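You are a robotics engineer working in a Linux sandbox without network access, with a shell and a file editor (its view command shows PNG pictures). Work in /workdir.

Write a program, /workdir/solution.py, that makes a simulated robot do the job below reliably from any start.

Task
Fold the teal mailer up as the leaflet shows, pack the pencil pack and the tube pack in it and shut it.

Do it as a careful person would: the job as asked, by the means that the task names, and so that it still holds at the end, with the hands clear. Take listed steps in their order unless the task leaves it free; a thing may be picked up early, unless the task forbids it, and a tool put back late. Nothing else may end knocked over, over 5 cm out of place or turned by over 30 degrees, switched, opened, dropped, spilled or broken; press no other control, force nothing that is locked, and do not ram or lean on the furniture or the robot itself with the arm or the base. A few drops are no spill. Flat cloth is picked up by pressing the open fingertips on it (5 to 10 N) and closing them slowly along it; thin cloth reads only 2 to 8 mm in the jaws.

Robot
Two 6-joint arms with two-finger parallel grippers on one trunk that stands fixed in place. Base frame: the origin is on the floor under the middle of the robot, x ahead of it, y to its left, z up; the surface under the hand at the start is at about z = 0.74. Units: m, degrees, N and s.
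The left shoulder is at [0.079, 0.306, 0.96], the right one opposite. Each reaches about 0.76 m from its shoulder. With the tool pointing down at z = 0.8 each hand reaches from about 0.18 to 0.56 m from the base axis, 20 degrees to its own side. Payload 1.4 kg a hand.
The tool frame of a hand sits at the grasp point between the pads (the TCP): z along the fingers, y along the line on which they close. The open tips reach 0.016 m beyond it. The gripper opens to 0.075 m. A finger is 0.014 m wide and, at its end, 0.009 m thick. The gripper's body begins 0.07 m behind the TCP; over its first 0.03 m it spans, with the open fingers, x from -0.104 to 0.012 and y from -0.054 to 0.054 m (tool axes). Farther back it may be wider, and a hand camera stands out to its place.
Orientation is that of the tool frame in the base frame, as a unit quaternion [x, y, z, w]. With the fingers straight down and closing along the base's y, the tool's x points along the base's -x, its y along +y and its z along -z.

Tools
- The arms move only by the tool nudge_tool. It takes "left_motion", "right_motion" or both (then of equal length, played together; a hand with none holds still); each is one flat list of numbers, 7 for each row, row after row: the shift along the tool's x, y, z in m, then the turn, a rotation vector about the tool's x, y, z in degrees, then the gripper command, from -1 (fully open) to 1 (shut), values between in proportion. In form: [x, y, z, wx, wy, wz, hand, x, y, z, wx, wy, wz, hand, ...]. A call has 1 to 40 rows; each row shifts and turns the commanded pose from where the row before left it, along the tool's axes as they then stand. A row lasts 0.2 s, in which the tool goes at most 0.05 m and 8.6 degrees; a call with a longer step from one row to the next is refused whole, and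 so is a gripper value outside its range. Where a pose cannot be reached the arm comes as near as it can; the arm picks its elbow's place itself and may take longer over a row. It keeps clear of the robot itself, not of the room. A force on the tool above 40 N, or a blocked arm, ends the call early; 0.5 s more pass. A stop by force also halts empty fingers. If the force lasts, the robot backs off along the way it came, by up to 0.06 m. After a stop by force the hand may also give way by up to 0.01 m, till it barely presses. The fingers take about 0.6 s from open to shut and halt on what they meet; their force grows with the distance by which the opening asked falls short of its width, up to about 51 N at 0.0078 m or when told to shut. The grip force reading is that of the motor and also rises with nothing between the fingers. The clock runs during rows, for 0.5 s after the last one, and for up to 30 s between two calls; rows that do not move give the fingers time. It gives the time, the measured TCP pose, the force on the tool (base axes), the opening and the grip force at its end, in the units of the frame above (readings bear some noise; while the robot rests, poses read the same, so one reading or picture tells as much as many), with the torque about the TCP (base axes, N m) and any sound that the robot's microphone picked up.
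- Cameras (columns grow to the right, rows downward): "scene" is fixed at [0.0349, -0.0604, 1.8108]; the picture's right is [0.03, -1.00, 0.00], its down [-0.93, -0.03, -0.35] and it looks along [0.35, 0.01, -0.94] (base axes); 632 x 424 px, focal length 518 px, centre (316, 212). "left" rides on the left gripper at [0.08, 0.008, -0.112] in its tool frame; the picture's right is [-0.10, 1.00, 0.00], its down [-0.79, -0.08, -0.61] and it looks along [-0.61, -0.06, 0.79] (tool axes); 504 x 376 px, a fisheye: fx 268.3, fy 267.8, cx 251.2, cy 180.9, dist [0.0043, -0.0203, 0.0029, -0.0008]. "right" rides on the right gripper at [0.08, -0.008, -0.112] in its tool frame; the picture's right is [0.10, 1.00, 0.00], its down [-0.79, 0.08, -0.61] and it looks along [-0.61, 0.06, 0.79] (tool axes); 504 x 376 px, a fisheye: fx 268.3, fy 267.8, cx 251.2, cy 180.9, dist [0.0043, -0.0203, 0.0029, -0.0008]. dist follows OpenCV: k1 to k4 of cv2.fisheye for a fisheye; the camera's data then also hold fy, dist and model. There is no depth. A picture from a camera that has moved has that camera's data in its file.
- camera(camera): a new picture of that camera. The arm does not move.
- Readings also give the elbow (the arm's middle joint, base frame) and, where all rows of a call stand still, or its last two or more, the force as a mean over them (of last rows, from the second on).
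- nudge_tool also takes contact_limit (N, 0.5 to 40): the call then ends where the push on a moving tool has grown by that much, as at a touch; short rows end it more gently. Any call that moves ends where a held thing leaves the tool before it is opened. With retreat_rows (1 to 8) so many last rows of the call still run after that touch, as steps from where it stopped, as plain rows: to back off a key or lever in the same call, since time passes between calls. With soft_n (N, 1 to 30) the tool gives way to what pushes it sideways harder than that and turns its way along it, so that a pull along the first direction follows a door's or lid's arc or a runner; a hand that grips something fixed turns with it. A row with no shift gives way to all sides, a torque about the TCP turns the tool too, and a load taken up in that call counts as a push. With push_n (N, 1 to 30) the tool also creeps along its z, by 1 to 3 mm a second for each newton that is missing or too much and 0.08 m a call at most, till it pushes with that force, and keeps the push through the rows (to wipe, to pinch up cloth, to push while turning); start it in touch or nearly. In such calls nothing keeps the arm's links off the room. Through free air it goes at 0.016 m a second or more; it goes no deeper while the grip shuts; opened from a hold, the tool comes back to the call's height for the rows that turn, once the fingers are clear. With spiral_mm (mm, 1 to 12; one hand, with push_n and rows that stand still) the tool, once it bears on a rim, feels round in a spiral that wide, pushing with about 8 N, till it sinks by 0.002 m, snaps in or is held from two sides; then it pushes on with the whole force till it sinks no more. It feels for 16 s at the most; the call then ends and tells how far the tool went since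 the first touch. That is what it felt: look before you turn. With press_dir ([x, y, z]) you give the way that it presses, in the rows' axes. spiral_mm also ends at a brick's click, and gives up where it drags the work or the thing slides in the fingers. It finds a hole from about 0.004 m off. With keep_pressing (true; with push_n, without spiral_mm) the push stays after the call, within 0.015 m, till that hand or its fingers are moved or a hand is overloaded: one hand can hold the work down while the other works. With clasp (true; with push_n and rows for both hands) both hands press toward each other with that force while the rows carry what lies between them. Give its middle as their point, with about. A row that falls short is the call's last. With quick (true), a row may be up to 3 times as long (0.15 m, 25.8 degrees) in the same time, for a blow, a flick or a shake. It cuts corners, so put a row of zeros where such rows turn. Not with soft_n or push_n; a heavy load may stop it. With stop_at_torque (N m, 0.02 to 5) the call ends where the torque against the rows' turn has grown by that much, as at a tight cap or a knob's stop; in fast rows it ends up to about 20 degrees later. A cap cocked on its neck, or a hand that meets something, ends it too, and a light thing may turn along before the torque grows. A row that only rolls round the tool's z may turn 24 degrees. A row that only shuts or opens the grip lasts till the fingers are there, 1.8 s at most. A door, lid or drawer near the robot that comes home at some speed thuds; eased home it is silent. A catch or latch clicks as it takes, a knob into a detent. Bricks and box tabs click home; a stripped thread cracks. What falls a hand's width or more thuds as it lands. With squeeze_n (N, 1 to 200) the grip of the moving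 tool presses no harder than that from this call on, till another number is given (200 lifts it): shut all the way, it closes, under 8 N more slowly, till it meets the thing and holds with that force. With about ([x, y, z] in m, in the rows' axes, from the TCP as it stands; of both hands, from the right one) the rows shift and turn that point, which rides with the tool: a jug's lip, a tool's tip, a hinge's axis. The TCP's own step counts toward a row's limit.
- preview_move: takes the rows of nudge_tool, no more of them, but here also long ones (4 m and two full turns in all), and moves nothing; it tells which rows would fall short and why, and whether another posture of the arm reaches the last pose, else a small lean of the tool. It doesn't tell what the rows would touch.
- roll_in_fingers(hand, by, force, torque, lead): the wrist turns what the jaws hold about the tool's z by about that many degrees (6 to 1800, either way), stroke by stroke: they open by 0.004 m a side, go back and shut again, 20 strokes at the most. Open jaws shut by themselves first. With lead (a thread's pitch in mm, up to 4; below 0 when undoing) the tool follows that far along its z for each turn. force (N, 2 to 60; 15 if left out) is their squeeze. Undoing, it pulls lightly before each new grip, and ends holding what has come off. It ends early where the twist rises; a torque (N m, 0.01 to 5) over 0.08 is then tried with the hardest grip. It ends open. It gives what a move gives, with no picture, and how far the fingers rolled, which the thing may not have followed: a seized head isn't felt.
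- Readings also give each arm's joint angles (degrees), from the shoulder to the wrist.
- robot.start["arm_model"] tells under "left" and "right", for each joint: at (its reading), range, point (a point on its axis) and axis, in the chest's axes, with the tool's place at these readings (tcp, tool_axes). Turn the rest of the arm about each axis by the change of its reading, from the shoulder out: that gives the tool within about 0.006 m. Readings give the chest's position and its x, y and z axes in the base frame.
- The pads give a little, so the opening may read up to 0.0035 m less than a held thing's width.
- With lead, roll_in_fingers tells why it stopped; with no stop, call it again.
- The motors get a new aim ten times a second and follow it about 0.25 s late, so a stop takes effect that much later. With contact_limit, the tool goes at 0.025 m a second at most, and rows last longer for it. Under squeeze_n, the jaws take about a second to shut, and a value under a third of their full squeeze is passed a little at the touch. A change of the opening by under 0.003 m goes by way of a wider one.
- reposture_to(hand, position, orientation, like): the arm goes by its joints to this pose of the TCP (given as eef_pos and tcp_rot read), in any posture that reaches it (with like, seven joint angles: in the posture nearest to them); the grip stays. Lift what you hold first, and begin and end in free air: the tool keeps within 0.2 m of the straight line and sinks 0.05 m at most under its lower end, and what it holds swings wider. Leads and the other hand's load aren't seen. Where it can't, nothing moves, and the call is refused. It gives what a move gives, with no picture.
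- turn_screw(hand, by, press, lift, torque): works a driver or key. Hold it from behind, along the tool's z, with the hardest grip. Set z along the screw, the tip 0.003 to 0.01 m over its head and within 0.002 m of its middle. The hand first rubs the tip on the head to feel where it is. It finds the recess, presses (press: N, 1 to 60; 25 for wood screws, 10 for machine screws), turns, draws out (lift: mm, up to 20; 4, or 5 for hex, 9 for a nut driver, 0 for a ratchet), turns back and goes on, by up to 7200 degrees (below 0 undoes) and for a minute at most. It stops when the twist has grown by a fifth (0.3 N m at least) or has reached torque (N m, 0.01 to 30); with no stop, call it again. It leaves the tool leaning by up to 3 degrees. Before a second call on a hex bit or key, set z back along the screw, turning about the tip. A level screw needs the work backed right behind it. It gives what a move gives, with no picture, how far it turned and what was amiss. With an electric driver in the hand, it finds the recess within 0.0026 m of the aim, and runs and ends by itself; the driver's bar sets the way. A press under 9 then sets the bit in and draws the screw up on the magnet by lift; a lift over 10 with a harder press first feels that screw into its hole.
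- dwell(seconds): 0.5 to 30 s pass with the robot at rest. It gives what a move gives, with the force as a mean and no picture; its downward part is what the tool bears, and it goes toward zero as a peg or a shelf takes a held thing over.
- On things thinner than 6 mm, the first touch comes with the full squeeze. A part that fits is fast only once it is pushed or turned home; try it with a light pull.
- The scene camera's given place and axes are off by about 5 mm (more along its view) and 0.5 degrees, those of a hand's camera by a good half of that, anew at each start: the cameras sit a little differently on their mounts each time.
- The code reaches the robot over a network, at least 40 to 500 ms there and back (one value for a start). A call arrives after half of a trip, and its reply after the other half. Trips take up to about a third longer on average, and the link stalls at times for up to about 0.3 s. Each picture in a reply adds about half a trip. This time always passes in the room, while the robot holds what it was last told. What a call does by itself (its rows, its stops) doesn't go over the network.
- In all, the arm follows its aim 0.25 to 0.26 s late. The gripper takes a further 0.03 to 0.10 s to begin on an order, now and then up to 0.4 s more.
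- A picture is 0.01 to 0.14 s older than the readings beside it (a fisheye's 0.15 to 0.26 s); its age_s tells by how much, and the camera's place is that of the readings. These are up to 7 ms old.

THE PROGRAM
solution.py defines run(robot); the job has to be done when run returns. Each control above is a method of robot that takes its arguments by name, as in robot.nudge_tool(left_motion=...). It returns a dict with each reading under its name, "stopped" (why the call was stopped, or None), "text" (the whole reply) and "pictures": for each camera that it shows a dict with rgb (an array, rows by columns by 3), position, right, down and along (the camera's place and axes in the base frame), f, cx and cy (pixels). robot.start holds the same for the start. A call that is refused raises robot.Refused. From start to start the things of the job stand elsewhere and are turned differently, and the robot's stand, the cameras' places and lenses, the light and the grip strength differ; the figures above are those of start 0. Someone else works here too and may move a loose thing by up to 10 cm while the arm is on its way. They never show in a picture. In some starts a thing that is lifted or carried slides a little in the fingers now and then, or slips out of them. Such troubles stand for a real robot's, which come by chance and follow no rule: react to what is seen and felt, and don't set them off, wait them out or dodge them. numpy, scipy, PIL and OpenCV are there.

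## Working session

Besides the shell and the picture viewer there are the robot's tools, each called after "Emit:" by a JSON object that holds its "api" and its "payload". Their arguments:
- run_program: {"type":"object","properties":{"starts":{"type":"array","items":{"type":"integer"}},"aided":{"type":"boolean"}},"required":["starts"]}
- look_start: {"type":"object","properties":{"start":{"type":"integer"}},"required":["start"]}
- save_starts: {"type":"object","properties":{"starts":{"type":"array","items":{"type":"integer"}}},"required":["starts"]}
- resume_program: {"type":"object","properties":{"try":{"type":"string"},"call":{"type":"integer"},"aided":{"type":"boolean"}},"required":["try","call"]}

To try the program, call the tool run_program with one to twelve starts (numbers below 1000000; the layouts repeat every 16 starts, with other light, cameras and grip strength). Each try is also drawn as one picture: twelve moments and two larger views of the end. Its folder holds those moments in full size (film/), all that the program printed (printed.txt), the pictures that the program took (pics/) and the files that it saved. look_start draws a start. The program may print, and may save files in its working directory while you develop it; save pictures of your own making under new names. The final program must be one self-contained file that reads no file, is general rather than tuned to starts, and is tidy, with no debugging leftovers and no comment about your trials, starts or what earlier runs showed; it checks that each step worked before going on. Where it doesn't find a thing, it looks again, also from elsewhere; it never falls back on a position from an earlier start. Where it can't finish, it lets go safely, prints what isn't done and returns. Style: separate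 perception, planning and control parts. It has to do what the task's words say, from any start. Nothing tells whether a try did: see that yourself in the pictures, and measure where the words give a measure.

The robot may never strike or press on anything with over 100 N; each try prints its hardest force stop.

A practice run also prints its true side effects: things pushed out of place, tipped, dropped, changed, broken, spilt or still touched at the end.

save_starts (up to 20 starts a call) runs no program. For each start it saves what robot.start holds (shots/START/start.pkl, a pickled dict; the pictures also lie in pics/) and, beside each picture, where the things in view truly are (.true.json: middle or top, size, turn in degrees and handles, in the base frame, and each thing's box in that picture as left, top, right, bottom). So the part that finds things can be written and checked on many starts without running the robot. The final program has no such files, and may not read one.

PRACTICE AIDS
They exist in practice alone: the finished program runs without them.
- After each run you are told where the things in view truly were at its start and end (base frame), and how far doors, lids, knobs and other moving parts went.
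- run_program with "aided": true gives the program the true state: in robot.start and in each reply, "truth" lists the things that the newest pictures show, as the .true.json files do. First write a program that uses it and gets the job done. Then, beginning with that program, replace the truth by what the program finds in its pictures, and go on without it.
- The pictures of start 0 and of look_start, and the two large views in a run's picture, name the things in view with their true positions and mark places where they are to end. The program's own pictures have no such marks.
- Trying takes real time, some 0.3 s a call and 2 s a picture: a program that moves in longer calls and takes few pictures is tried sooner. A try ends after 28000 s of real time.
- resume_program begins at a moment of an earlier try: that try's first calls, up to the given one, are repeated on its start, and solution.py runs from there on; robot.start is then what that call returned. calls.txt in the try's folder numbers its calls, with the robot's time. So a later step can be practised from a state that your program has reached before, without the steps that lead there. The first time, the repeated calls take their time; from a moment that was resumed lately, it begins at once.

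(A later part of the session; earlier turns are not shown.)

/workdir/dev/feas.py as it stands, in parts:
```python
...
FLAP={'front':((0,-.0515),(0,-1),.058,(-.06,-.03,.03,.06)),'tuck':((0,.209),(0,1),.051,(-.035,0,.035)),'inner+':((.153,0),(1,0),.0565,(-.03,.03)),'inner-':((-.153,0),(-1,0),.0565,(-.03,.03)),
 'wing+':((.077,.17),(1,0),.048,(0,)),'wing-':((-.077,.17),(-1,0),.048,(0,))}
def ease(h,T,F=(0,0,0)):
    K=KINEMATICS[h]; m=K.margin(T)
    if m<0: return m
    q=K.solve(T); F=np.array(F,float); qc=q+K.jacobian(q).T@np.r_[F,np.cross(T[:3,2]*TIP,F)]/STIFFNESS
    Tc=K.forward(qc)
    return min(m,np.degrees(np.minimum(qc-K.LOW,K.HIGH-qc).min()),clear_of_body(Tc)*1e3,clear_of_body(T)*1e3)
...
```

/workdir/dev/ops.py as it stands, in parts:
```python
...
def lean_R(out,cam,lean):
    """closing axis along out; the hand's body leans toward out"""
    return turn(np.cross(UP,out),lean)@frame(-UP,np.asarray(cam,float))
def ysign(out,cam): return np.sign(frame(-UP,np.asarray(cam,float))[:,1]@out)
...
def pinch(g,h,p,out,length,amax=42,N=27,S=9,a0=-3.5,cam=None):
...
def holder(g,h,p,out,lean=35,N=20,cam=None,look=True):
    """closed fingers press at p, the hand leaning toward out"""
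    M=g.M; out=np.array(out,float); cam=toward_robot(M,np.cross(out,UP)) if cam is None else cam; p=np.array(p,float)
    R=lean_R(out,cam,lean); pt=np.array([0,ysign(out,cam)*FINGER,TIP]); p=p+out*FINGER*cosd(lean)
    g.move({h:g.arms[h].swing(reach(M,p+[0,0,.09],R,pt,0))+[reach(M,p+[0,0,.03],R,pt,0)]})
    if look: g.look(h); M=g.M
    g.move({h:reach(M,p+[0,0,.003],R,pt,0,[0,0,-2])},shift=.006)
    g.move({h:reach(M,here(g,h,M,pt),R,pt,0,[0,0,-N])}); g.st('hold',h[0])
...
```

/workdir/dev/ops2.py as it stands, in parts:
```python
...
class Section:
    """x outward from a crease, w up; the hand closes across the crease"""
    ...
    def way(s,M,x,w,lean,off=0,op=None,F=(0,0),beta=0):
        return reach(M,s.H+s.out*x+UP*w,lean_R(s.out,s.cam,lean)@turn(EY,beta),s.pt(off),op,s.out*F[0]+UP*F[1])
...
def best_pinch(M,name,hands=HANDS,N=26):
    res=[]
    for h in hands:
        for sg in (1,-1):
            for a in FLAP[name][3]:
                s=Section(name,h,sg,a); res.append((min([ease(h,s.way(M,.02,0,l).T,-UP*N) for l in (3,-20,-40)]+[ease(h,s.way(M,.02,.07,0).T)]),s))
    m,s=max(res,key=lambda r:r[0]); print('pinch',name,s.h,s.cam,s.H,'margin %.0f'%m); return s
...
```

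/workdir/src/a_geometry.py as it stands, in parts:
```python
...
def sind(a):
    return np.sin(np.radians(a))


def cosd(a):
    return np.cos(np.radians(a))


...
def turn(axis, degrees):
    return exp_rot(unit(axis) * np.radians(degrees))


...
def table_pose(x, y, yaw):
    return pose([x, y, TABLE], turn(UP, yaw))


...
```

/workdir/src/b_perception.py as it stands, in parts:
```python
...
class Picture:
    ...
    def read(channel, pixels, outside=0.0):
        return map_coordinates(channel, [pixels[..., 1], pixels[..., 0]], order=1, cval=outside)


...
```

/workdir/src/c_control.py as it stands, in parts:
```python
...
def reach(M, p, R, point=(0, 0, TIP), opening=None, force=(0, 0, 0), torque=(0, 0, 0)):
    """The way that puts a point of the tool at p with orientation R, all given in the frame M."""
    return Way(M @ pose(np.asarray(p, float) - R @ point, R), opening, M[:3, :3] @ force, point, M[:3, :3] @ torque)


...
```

View /workdir/tmp/m.png

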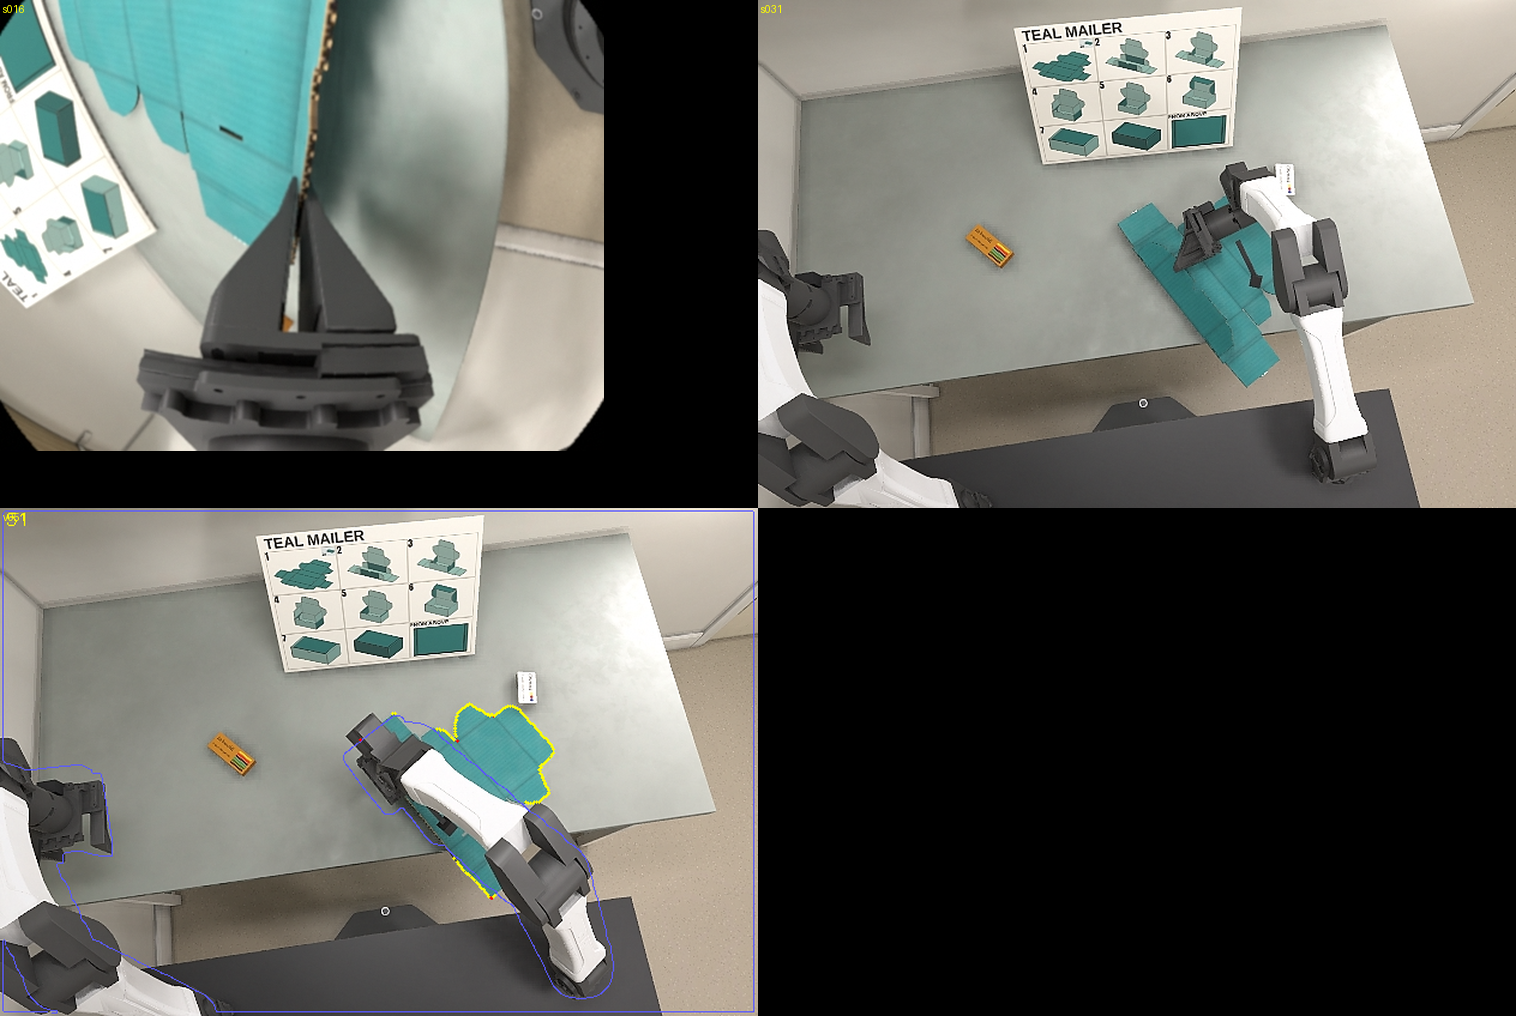

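```bash
cd /workdir
python3 - <<'E'
p='/workdir/dev/feas.py'; s=open(p).read()
s=s.replace(" 'wing+':"," 'back':((0,.0515),(0,1),.058,(-.03,0,.03)),'wing+':")
open(p,'w').write(s)
E
cat >> dev/ops2.py <<'E'
def polar(r,a): return r*cosd(a),r*sind(a)
BACK=[(235,70,40,0),(235,17,40,0),(188,16,42,0),(*polar(180,22),52,0),(*polar(140,52),52,.5),(*polar(90,78),48,1.5),(*polar(48,90),42,3),(*polar(43,120),40,4),(*polar(43,140),38,5),(*polar(43,158),38,6)]
def stroke_ways(s,M,table):
    out=[]
    for x,w,lean,F in table:
        a=np.degrees(np.arctan2(w,x)); out.append(s.way(M,x*MM,w*MM+CARD/2,lean,-FINGER,0,(-F*sind(a),F*cosd(a)),s.beta))
    return out
def hold_way(M,p,out,cam,lean,N=0,up=0,beta=0):
    out=np.array(out,float); R=lean_R(out,cam,lean)@turn(EY,beta)
    return reach(M,np.array(p,float)+UP*up,R,np.array([0,ysign(out,cam)*FINGER,TIP]),0,-UP*N)
def wease(h,w): return ease(h,w.T,w.force)
E
cat > tmp/t.py <<'E'
import sys; sys.path.insert(0,'/workdir/dev')
from ops2 import *
import io,contextlib
for yaw in (-135,-150,-165,-180,-195):
  for x in (.34,.38,.42):
    row=[]
    for y in (-.1,-.05,0,.05,.1):
        M=table_pose(x,y,yaw)
        ms=max((min(wease('right',w) for w in stroke_ways(Section('back','right',sg,a,b),M,BACK)),sg,a,b) for sg in (1,-1) for a in (-.03,0,.03) for b in (0,))
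        mh=max((min(wease('left',hold_way(M,(u,-.024,.003),-EY,EX*c,28,N,up)) for N,up in ((20,0),(0,.09))),c,u) for c in (1,-1) for u in (-.03,0,.03))
        with contextlib.redirect_stdout(io.StringIO()) as f: best_pinch(M,'tuck',('right',))
        row.append('%3d %3d %3s'%(ms[0],mh[0],f.getvalue().split()[-1]))
    print(yaw,x,' | '.join(row))
E
python3 tmp/t.py
```

```text
-135 0.34 -90  15  29 | -90  15  28 | -90  15  25 | -90  16  21 | -90  20  13
-135 0.38 -90  36  20 | -90  35  18 | -90  41  14 | -90  41 -45 | -90  38 -52
-135 0.42 -90  38 -19 | -90  38 -27 | -90  43 -35 | -90  50 -42 | -90  48 -49
-150 0.34 -37  27  37 | -48  28  37 | -15  29  35 |  -6  31  33 |  -2  35  29
-150 0.38 -90  46  31 | -46  51  30 | -55  55  29 | -60  51  26 | -60  48  21
-150 0.42 -90  49  23 | -90  54  22 | -90  59  19 | -90  62  15 | -59  59  -3
-165 0.34   3  47  43 |  11  48  43 |  19  50  42 |  25  51  35 |  32  49  24
-165 0.38  -5  57  39 |   4  58  39 |  12  60  38 |  19  57  31 |  25  55  20
-165 0.42 -55  57  33 | -11  59  33 |   1  61  32 |   9  58  26 |  15  55  12
-180 0.34  22  50  45 |  30  52  43 |  35  53  34 |  36  51  27 |  36  52  19
-180 0.38  18  53  45 |  27  55  43 |  35  55  33 |  36  54  24 |  36  51  14
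-180 0.42  14  46  41 |  23  49  38 |  31  50  29 |  36  49  19 |  36  47   8
-195 0.34   3  47  39 |   3  49  35 |   3  49  27 |   3  47  19 |   3  45  10
-195 0.38  31  40  40 |  36  43  33 |  36  43  25 |  37  42  17 |  38  40   8
-195 0.42  32  31  38 |  36  35  31 |  36  36  23 |  37  36  14 |  40  34   5
```

```bash
cd /workdir; wc -l src/*.py dev/*.py; ls runs | tail -5
```

```text
  240 src/a_geometry.py
  343 src/b_perception.py
  160 src/c_control.py
   37 dev/armfit.py
   33 dev/cam.py
   26 dev/feas.py
   35 dev/flatfit.py
   10 dev/flex.py
   53 dev/kin.py
   20 dev/kin0.py
   69 dev/lab.py
   13 dev/mont.py
   55 dev/mountfit.py
  105 dev/ops.py
   69 dev/ops2.py
   24 dev/ortho.py
   80 dev/rig.py
   35 dev/rig2.py
  143 dev/rig3.py
   21 dev/viz.py
 1571 total
036_start6
037_start11
038_start11
039_start11
040_start11
```

```bash
cd /workdir; cat src/a_geometry.py src/c_control.py
```

```text
"""Fold the teal mailer, pack the two packs in it and shut it."""
import cv2
import numpy as np
from scipy.ndimage import map_coordinates
from scipy.optimize import least_squares
from scipy.spatial.transform import Rotation

# ======================================================================================
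# Geometry
# ======================================================================================

HANDS = ("left", "right")
SIDE = {"left": 1.0, "right": -1.0}
OTHER = {"left": "right", "right": "left"}
EX, EY, UP = np.eye(3)
MM = 1e-3
TABLE = 0.74
TIP = 0.016


def sind(a):
    return np.sin(np.radians(a))


def cosd(a):
    return np.cos(np.radians(a))


def wrap(a, period=360.0):
    return (a + period / 2) % period - period / 2


def unit(v):
    v = np.asarray(v, float)
    return v / (np.linalg.norm(v, axis=-1, keepdims=True) + 1e-12)


def exp_rot(v):
    t = float(np.sqrt(v[0] ** 2 + v[1] ** 2 + v[2] ** 2)) + 1e-12
    k = np.array([[0, -v[2], v[1]], [v[2], 0, -v[0]], [-v[1], v[0], 0]]) / t
    return np.eye(3) + np.sin(t) * k + (1 - np.cos(t)) * k @ k


def log_rot(R):
    return Rotation.from_matrix(R).as_rotvec()


def turn(axis, degrees):
    return exp_rot(unit(axis) * np.radians(degrees))


def pose(p=(0, 0, 0), R=np.eye(3)):
    T = np.eye(4)
    T[:3, :3], T[:3, 3] = R, p
    return T


def inverse(T):
    return pose(-T[:3, :3].T @ T[:3, 3], T[:3, :3].T)


def apply(T, points):
    return np.asarray(points, float) @ T[:3, :3].T + T[:3, 3]


def shifted(T, d):
    return pose(T[:3, 3] + d, T[:3, :3])


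def nudged(T, twist):
    """T shifted by twist[:3] and turned about its own origin by twist[3:], in outer axes."""
    return pose(T[:3, 3] + twist[:3], exp_rot(twist[3:]) @ T[:3, :3])


def frame(z, x):
    z = unit(z)
    x = unit(x - z * np.dot(x, z))
    return np.column_stack([x, np.cross(z, x), z])


def table_pose(x, y, yaw):
    return pose([x, y, TABLE], turn(UP, yaw))


def yaw_of(T):
    return float(np.degrees(np.arctan2(T[1, 0], T[0, 0])))


def between(A, B, t):
    R = A[:3, :3] @ exp_rot(t * log_rot(A[:3, :3].T @ B[:3, :3]))
    return pose(A[:3, 3] * (1 - t) + B[:3, 3] * t, R)


def steps(A, B, shift, degrees):
    angle = np.degrees(np.linalg.norm(log_rot(A[:3, :3].T @ B[:3, :3])))
    return max(1, int(np.ceil(max(np.linalg.norm(A[:3, 3] - B[:3, 3]) / shift, angle / degrees) - 1e-9)))


class Kinematics:
    """One arm's joint chain, all joints at zero, and its closed-form inverse."""

    LOW = np.radians([-148, -88, 2, -88, 2, -118])
    HIGH = np.radians([173, 118, 175, 88, 178, 118])

    def __init__(self, hand):
        s = self.side = SIDE[hand]
        y = 0.3 * s
        self.shoulder = np.array([0.06, y, 0.96])
        self.points = np.array([[0.06, y, 0.92], [0.08, y, 0.96], [0.08, y, 1.224],
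                                [0.02, y, 1.469], [0.02, y, 1.543], [0.02, y, 1.543]])
        self.axes = np.array([[0, 0, -s], [0, 1, 0], [0, 1, 0], [0, 1, 0], [-s, 0, 0], [0, 1, 0]], float)
        self.tool = pose([0.064, y - s * 0.1663, 1.543], [[1, 0, 0], [0, 0, -s], [0, s, 0]])

    def chain(self, q):
        """The tool pose, and a point on each joint's axis with that axis."""
        T, points, axes = np.eye(4), [], []
        for p, a, angle in zip(self.points, self.axes, q):
            points.append(apply(T, p))
            axes.append(T[:3, :3] @ a)
            R = exp_rot(a * angle)
            T = T @ pose(p - R @ p, R)
        return T @ self.tool, np.array(points), np.array(axes)

    def forward(self, q):
        return self.chain(q)[0]

    def jacobian(self, q):
        T, points, axes = self.chain(q)
        return np.vstack([np.cross(axes, T[:3, 3] - points).T, axes.T])

    def solve(self, T):
        """Joint angles for a tool pose, or None beyond the arm's length."""
        s, R = self.side, T[:3, :3]
        wrist = T[:3, 3] - 0.1663 * R[:, 2] - 0.044 * R[:, 0] - self.shoulder
        azimuth = np.arctan2(wrist[1], wrist[0])
        z = exp_rot([0, 0, -azimuth]) @ R[:, 2]
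        pitch = np.arctan2(z[0], z[2]) % (2 * np.pi)
        r = np.hypot(wrist[0], wrist[1]) - 0.02 - 0.074 * np.sin(pitch)
        h = wrist[2] - 0.074 * np.cos(pitch)
        upper, fore, crank = 0.264, np.hypot(0.06, 0.245), np.arctan2(0.06, 0.245)
        c = (r * r + h * h - upper ** 2 - fore ** 2) / (2 * upper * fore)
        if abs(c) > 1:
            return None
        elbow = np.arccos(c)
        lift = np.arctan2(r, h) - np.arctan2(fore * np.sin(elbow), upper + fore * np.cos(elbow))
        q = np.array([-s * azimuth, lift, elbow + crank, pitch - lift - elbow - crank,
                      np.arccos(np.clip(-s * z[1], -1, 1)), 0.0])
        unrolled, _, axes = self.chain(q)
        x = unrolled[:3, 0]
        q[5] = np.arctan2(np.cross(x, R[:, 0]) @ axes[5], x @ R[:, 0])
        return q

    def margin(self, T):
        """Degrees left to the nearest joint limit or to a stretched elbow."""
        q = self.solve(T)
        if q is None:
            return -90.0
        return float(np.degrees(min(np.minimum(q - self.LOW, self.HIGH - q).min(), q[2] - 0.4)))


KINEMATICS = {hand: Kinematics(hand) for hand in HANDS}


# ======================================================================================
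# The mailer: u runs along its length, v toward the lid, w up
# ======================================================================================

CARD = 3 * MM
HALF_LENGTH, HALF_WIDTH, WALL = 88 * MM, 51.5 * MM, 58 * MM


class Panel:
    """A convex piece of the blank. Its outline (mm) begins and ends on its crease."""

    def __init__(self, name, parent, outward, outline, creases=()):
        self.name, self.parent = name, parent
        self.outline = np.column_stack([np.array(outline) * MM, np.zeros(len(outline))])
        self.hinge = (self.outline[0] + self.outline[-1]) / 2
        self.axis = np.cross([*outward, 0.0], UP)
        self.middle = self.outline.mean(0)
        self.along = unit(np.roll(self.outline, -1, 0) - self.outline)
        self.normals = np.cross(self.along, UP)
        self.normals *= np.sign(((self.outline - self.middle) * self.normals).sum(1))[:, None]
        self.creases = {len(outline) - 1, *creases}

    def contains(self, points, margin=0.0):
        return (points @ self.normals.T - (self.outline * self.normals).sum(1) < margin).all(-1)


def _panels():
    def symmetric(half):
        return half + [(-u, v) for u, v in reversed(half)]

    corner = [(49 + 22 * cosd(a), 238 + 22 * sind(a)) for a in (0, 30, 60, 90)]
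    panels = [
        Panel("floor", None, (1, 0), symmetric([(88, -51.5), (88, 51.5)]), (0, 1, 2)),
        Panel("front", "floor", (0, -1), symmetric([(85, -51.5), (85, -109.5)]), (0, 2)),
        Panel("back", "floor", (0, 1), symmetric([(85, 51.5), (85, 109.5)]), (0, 1, 2)),
        Panel("lid", "back", (0, 1), symmetric([(77, 109.5), (77, 209)]), (0, 1, 2)),
        Panel("tuck", "lid", (0, 1), symmetric([(71, 209)] + corner)),
    ]
    ear = [(85, 55), (130, 55), (130, 92), (108, 107), (85, 107)]
    wing = [(77, 114), (85, 116), (95, 121), (105, 129), (115, 140), (125, 154), (125, 186), (77, 203)]
    for s, tag in ((1, "+"), (-1, "-")):
        def add(name, parent, outline, creases=()):
            panels.append(Panel(name + tag, parent, (s, 0), [(s * u, v) for u, v in outline], creases))

        add("front ear", "front", [(u, -v) for u, v in ear])
        add("back ear", "back", ear)
        add("wing", "lid", wing)
        add("outer", "floor", [(88, -53), (146.3, -53), (146.3, 53), (88, 53)], (1,))
        add("top", "outer" + tag, [(146.3, -49.5), (153, -49.5), (153, 49.5), (146.3, 49.5)], (1,))
        add("inner", "top" + tag, [(153, -49.5), (209.5, -47), (209.5, 47), (153, 49.5)])
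    return panels


PANELS = _panels()
INDEX = {panel.name: k for k, panel in enumerate(PANELS)}
PARENT = [INDEX.get(panel.parent, -1) for panel in PANELS]


def panel_poses(M, angles):
    """For each panel, the motion from the flat blank's mid-plane to its place; angles in radians."""
    poses = [M @ pose([0, 0, CARD / 2])]
    for panel, parent, angle in zip(PANELS[1:], PARENT[1:], angles):
        R = exp_rot(panel.axis * angle)
        poses.append(poses[parent] @ pose(panel.hinge - R @ panel.hinge, R))
    return np.array(poses)


def carried_by():
    """Which panels (rows) each crease (columns) carries."""
    table = np.zeros((len(PANELS), len(PANELS)), bool)
    for k in range(1, len(PANELS)):
        table[k] = table[PARENT[k]]
        table[k, k] = True
    return table[:, 1:]


CARRIED = carried_by()
from b_perception import *
# ======================================================================================
# Control
# ======================================================================================

OPEN = 0.075
FINGER = 8 * MM
STIFFNESS = np.array([80, 80, 80, 10, 10, 10.0])
STICTION = np.radians([0.3, 1.0, 0.6, 0.55, 0.5, 0.4])


class Setback(Exception):
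    """A step did not go as planned."""


class Way:
    """A true tool pose, the jaws' opening, and the force and torque to exert at a point of the tool."""

    def __init__(self, T, opening=None, force=(0, 0, 0), point=(0, 0, TIP), torque=(0, 0, 0)):
        self.T, self.opening = T, opening
        self.force, self.point, self.torque = (np.array(v, float) for v in (force, point, torque))

    def toward(self, other, t):
        def mix(a, b):
            return a * (1 - t) + b * t

        point = mix(self.point, other.point)
        R = between(self.T, other.T, t)[:3, :3]
        p = mix(apply(self.T, point), apply(other.T, point)) - R @ point
        return Way(pose(p, R), mix(self.opening, other.opening), mix(self.force, other.force), point,
                   mix(self.torque, other.torque))


def reach(M, p, R, point=(0, 0, TIP), opening=None, force=(0, 0, 0), torque=(0, 0, 0)):
    """The way that puts a point of the tool at p with orientation R, all given in the frame M."""
    return Way(M @ pose(np.asarray(p, float) - R @ point, R), opening, M[:3, :3] @ force, point, M[:3, :3] @ torque)


class Arm:
    """What one arm was told and what it read, and how both differ from where the tool truly is."""

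    def __init__(self, hand, belief, reply):
        self.hand, self.belief, self.kinematics = hand, belief, KINEMATICS[hand]
        self.local, self.drift = np.zeros(6), np.zeros(6)
        self.take(reply)
        self.restart(self.width)

    def take(self, reply):
        self.read = pose(reply[self.hand + "_eef_pos"], Rotation.from_quat(reply[self.hand + "_tcp_rot"]).as_matrix())
        q = self.kinematics.solve(self.read)
        self.q = np.radians(np.delete(reply[self.hand + "_joint angles"], 2)) if q is None else q
        self.width = reply[self.hand + "_gripper_width"]
        self.force = np.array(reply[self.hand + "_force"])

    def restart(self, opening):
        self.told, self.way = self.read, Way(self.pose, opening)

    @property
    def offsets(self):
        return self.belief.x[Belief.JOINTS[self.hand]]

    @property
    def pose(self):
        return nudged(self.kinematics.forward(self.q + self.offsets), self.local)

    def joints_for(self, T):
        q = self.kinematics.solve(nudged(T, -self.local))
        if q is None or (q - self.offsets < Kinematics.LOW).any() or (q - self.offsets > Kinematics.HIGH).any():
            raise Setback(f"the {self.hand} hand cannot reach {np.round(T[:3, 3], 3)}")
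        return q - self.offsets

    def rows(self, ways, shift, degrees, hold):
        """Commanded poses and grips along the ways, led on for the joints' friction and give."""
        path, last = [], self.way
        for way in ways:
            way.opening = last.opening if way.opening is None else way.opening
            count = max(steps(last.T, way.T, shift, degrees), int(np.linalg.norm(way.force - last.force) / 5) + 1)
            path += [last.toward(way, (i + 1) / count) for i in range(count)]
            last = way
        joints = [self.joints_for(way.T) for way in [self.way] + path]
        rows, told = [], self.told
        for way, before, q in zip(path, joints, joints[1:]):
            self.drift = np.clip(self.drift + (q - before) / np.radians(0.1), -1, 1)
            wrench = np.concatenate([way.force, np.cross(way.T[:3, :3] @ way.point, way.force) + way.torque])
            aim = self.kinematics.forward(q + STICTION * self.drift + self.kinematics.jacobian(q).T @ wrench / STIFFNESS)
            count = steps(told, aim, 0.049, 8.5)
            grip = float(np.clip(1 - 2 * way.opening / OPEN, -1, 1))
            rows += [(between(told, aim, (i + 1) / count), grip) for i in range(count)]
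            told = aim
        self.way = last
        return rows + rows[-1:] * hold

    def swing(self, goal):
        """Ways to a goal that turn each joint evenly, for moves through free air."""
        a, b = self.kinematics.solve(self.way.T), self.kinematics.solve(goal.T)
        if b is None:
            raise Setback(f"the {self.hand} hand cannot reach {np.round(goal.T[:3, 3], 3)}")
        ways, count = [], steps(self.way.T, goal.T, 0.045, 8) + int(np.degrees(abs(b[5] - a[5])) > 180) * 20
        for t in np.arange(1, count) / count:
            T = self.kinematics.forward(a + (b - a) * t)
            T[2, 3] = max(T[2, 3], self.way.T[2, 3] * (1 - t) + goal.T[2, 3] * t)
            ways.append(Way(T, goal.opening))
        return ways + [goal]


class Rig:
    """The robot's two arms and three cameras."""

    def __init__(self, robot):
        self.robot, self.belief = robot, Belief()
        self.random = np.random.default_rng(0)
        self.arms = {hand: Arm(hand, self.belief, robot.start) for hand in HANDS}
        self.mounts = {hand: find_mount(Picture(robot.start["pictures"][hand]), hand) for hand in HANDS}

    def move(self, ways, shift=0.04, degrees=8, hold=0, **options):
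        """Move one hand or both along their ways."""
        rows = {hand: self.arms[hand].rows(way if isinstance(way, list) else [way], shift, degrees, hold)
                for hand, way in ways.items()}
        length = max(map(len, rows.values()))
        for first in range(0, length, 40):
            motions = {}
            for hand, path in rows.items():
                arm, numbers = self.arms[hand], []
                for T, grip in (path + path[-1:] * (length - len(path)))[first:first + 40]:
                    step = inverse(arm.told) @ T
                    numbers += [*step[:3, 3], *np.degrees(log_rot(step[:3, :3])), grip]
                    arm.told = T
                motions[hand + "_motion"] = [round(float(n), 6) for n in numbers]
            self._take(self.robot.nudge_tool(**motions, **options))

    def _take(self, reply):
        trouble = reply["stopped"]
        for hand, arm in self.arms.items():
            arm.take(reply)
            short = [reply[key] for key in reply if key.startswith(hand) and "out of reach" in key]
            if reply["stopped"] or short:
                arm.restart(arm.way.opening)
                trouble = trouble or f"the {hand} hand fell short: {short[0]}"
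        if trouble:
            raise Setback(trouble)

    def sight(self, camera):
        picture = Picture(self.robot.camera(camera=camera)["pictures"][camera])
        arms = {hand: (arm.q, arm.width) for hand, arm in self.arms.items()}
        return Sighting(self.belief, picture, arms, *((camera, self.mounts[camera]) if camera in HANDS else ()))

    def accept(self, sighting, x, P):
        """Take over a fit; the arms' ways keep meaning the poses that the arms are in."""
        before = {hand: arm.pose for hand, arm in self.arms.items()}
        self.belief.x, self.belief.P = x, P
        if sighting.hand:
            self.arms[sighting.hand].local = x[Belief.LOCAL].copy()
        for hand, arm in self.arms.items():
            arm.way.T = arm.pose @ inverse(before[hand]) @ arm.way.T

    def look(self, camera):
        sighting = self.sight(camera)
        x, P, outline, match = sighting.fit(self.random)
        self.accept(sighting, x, P)
        return sighting, outline, match
```

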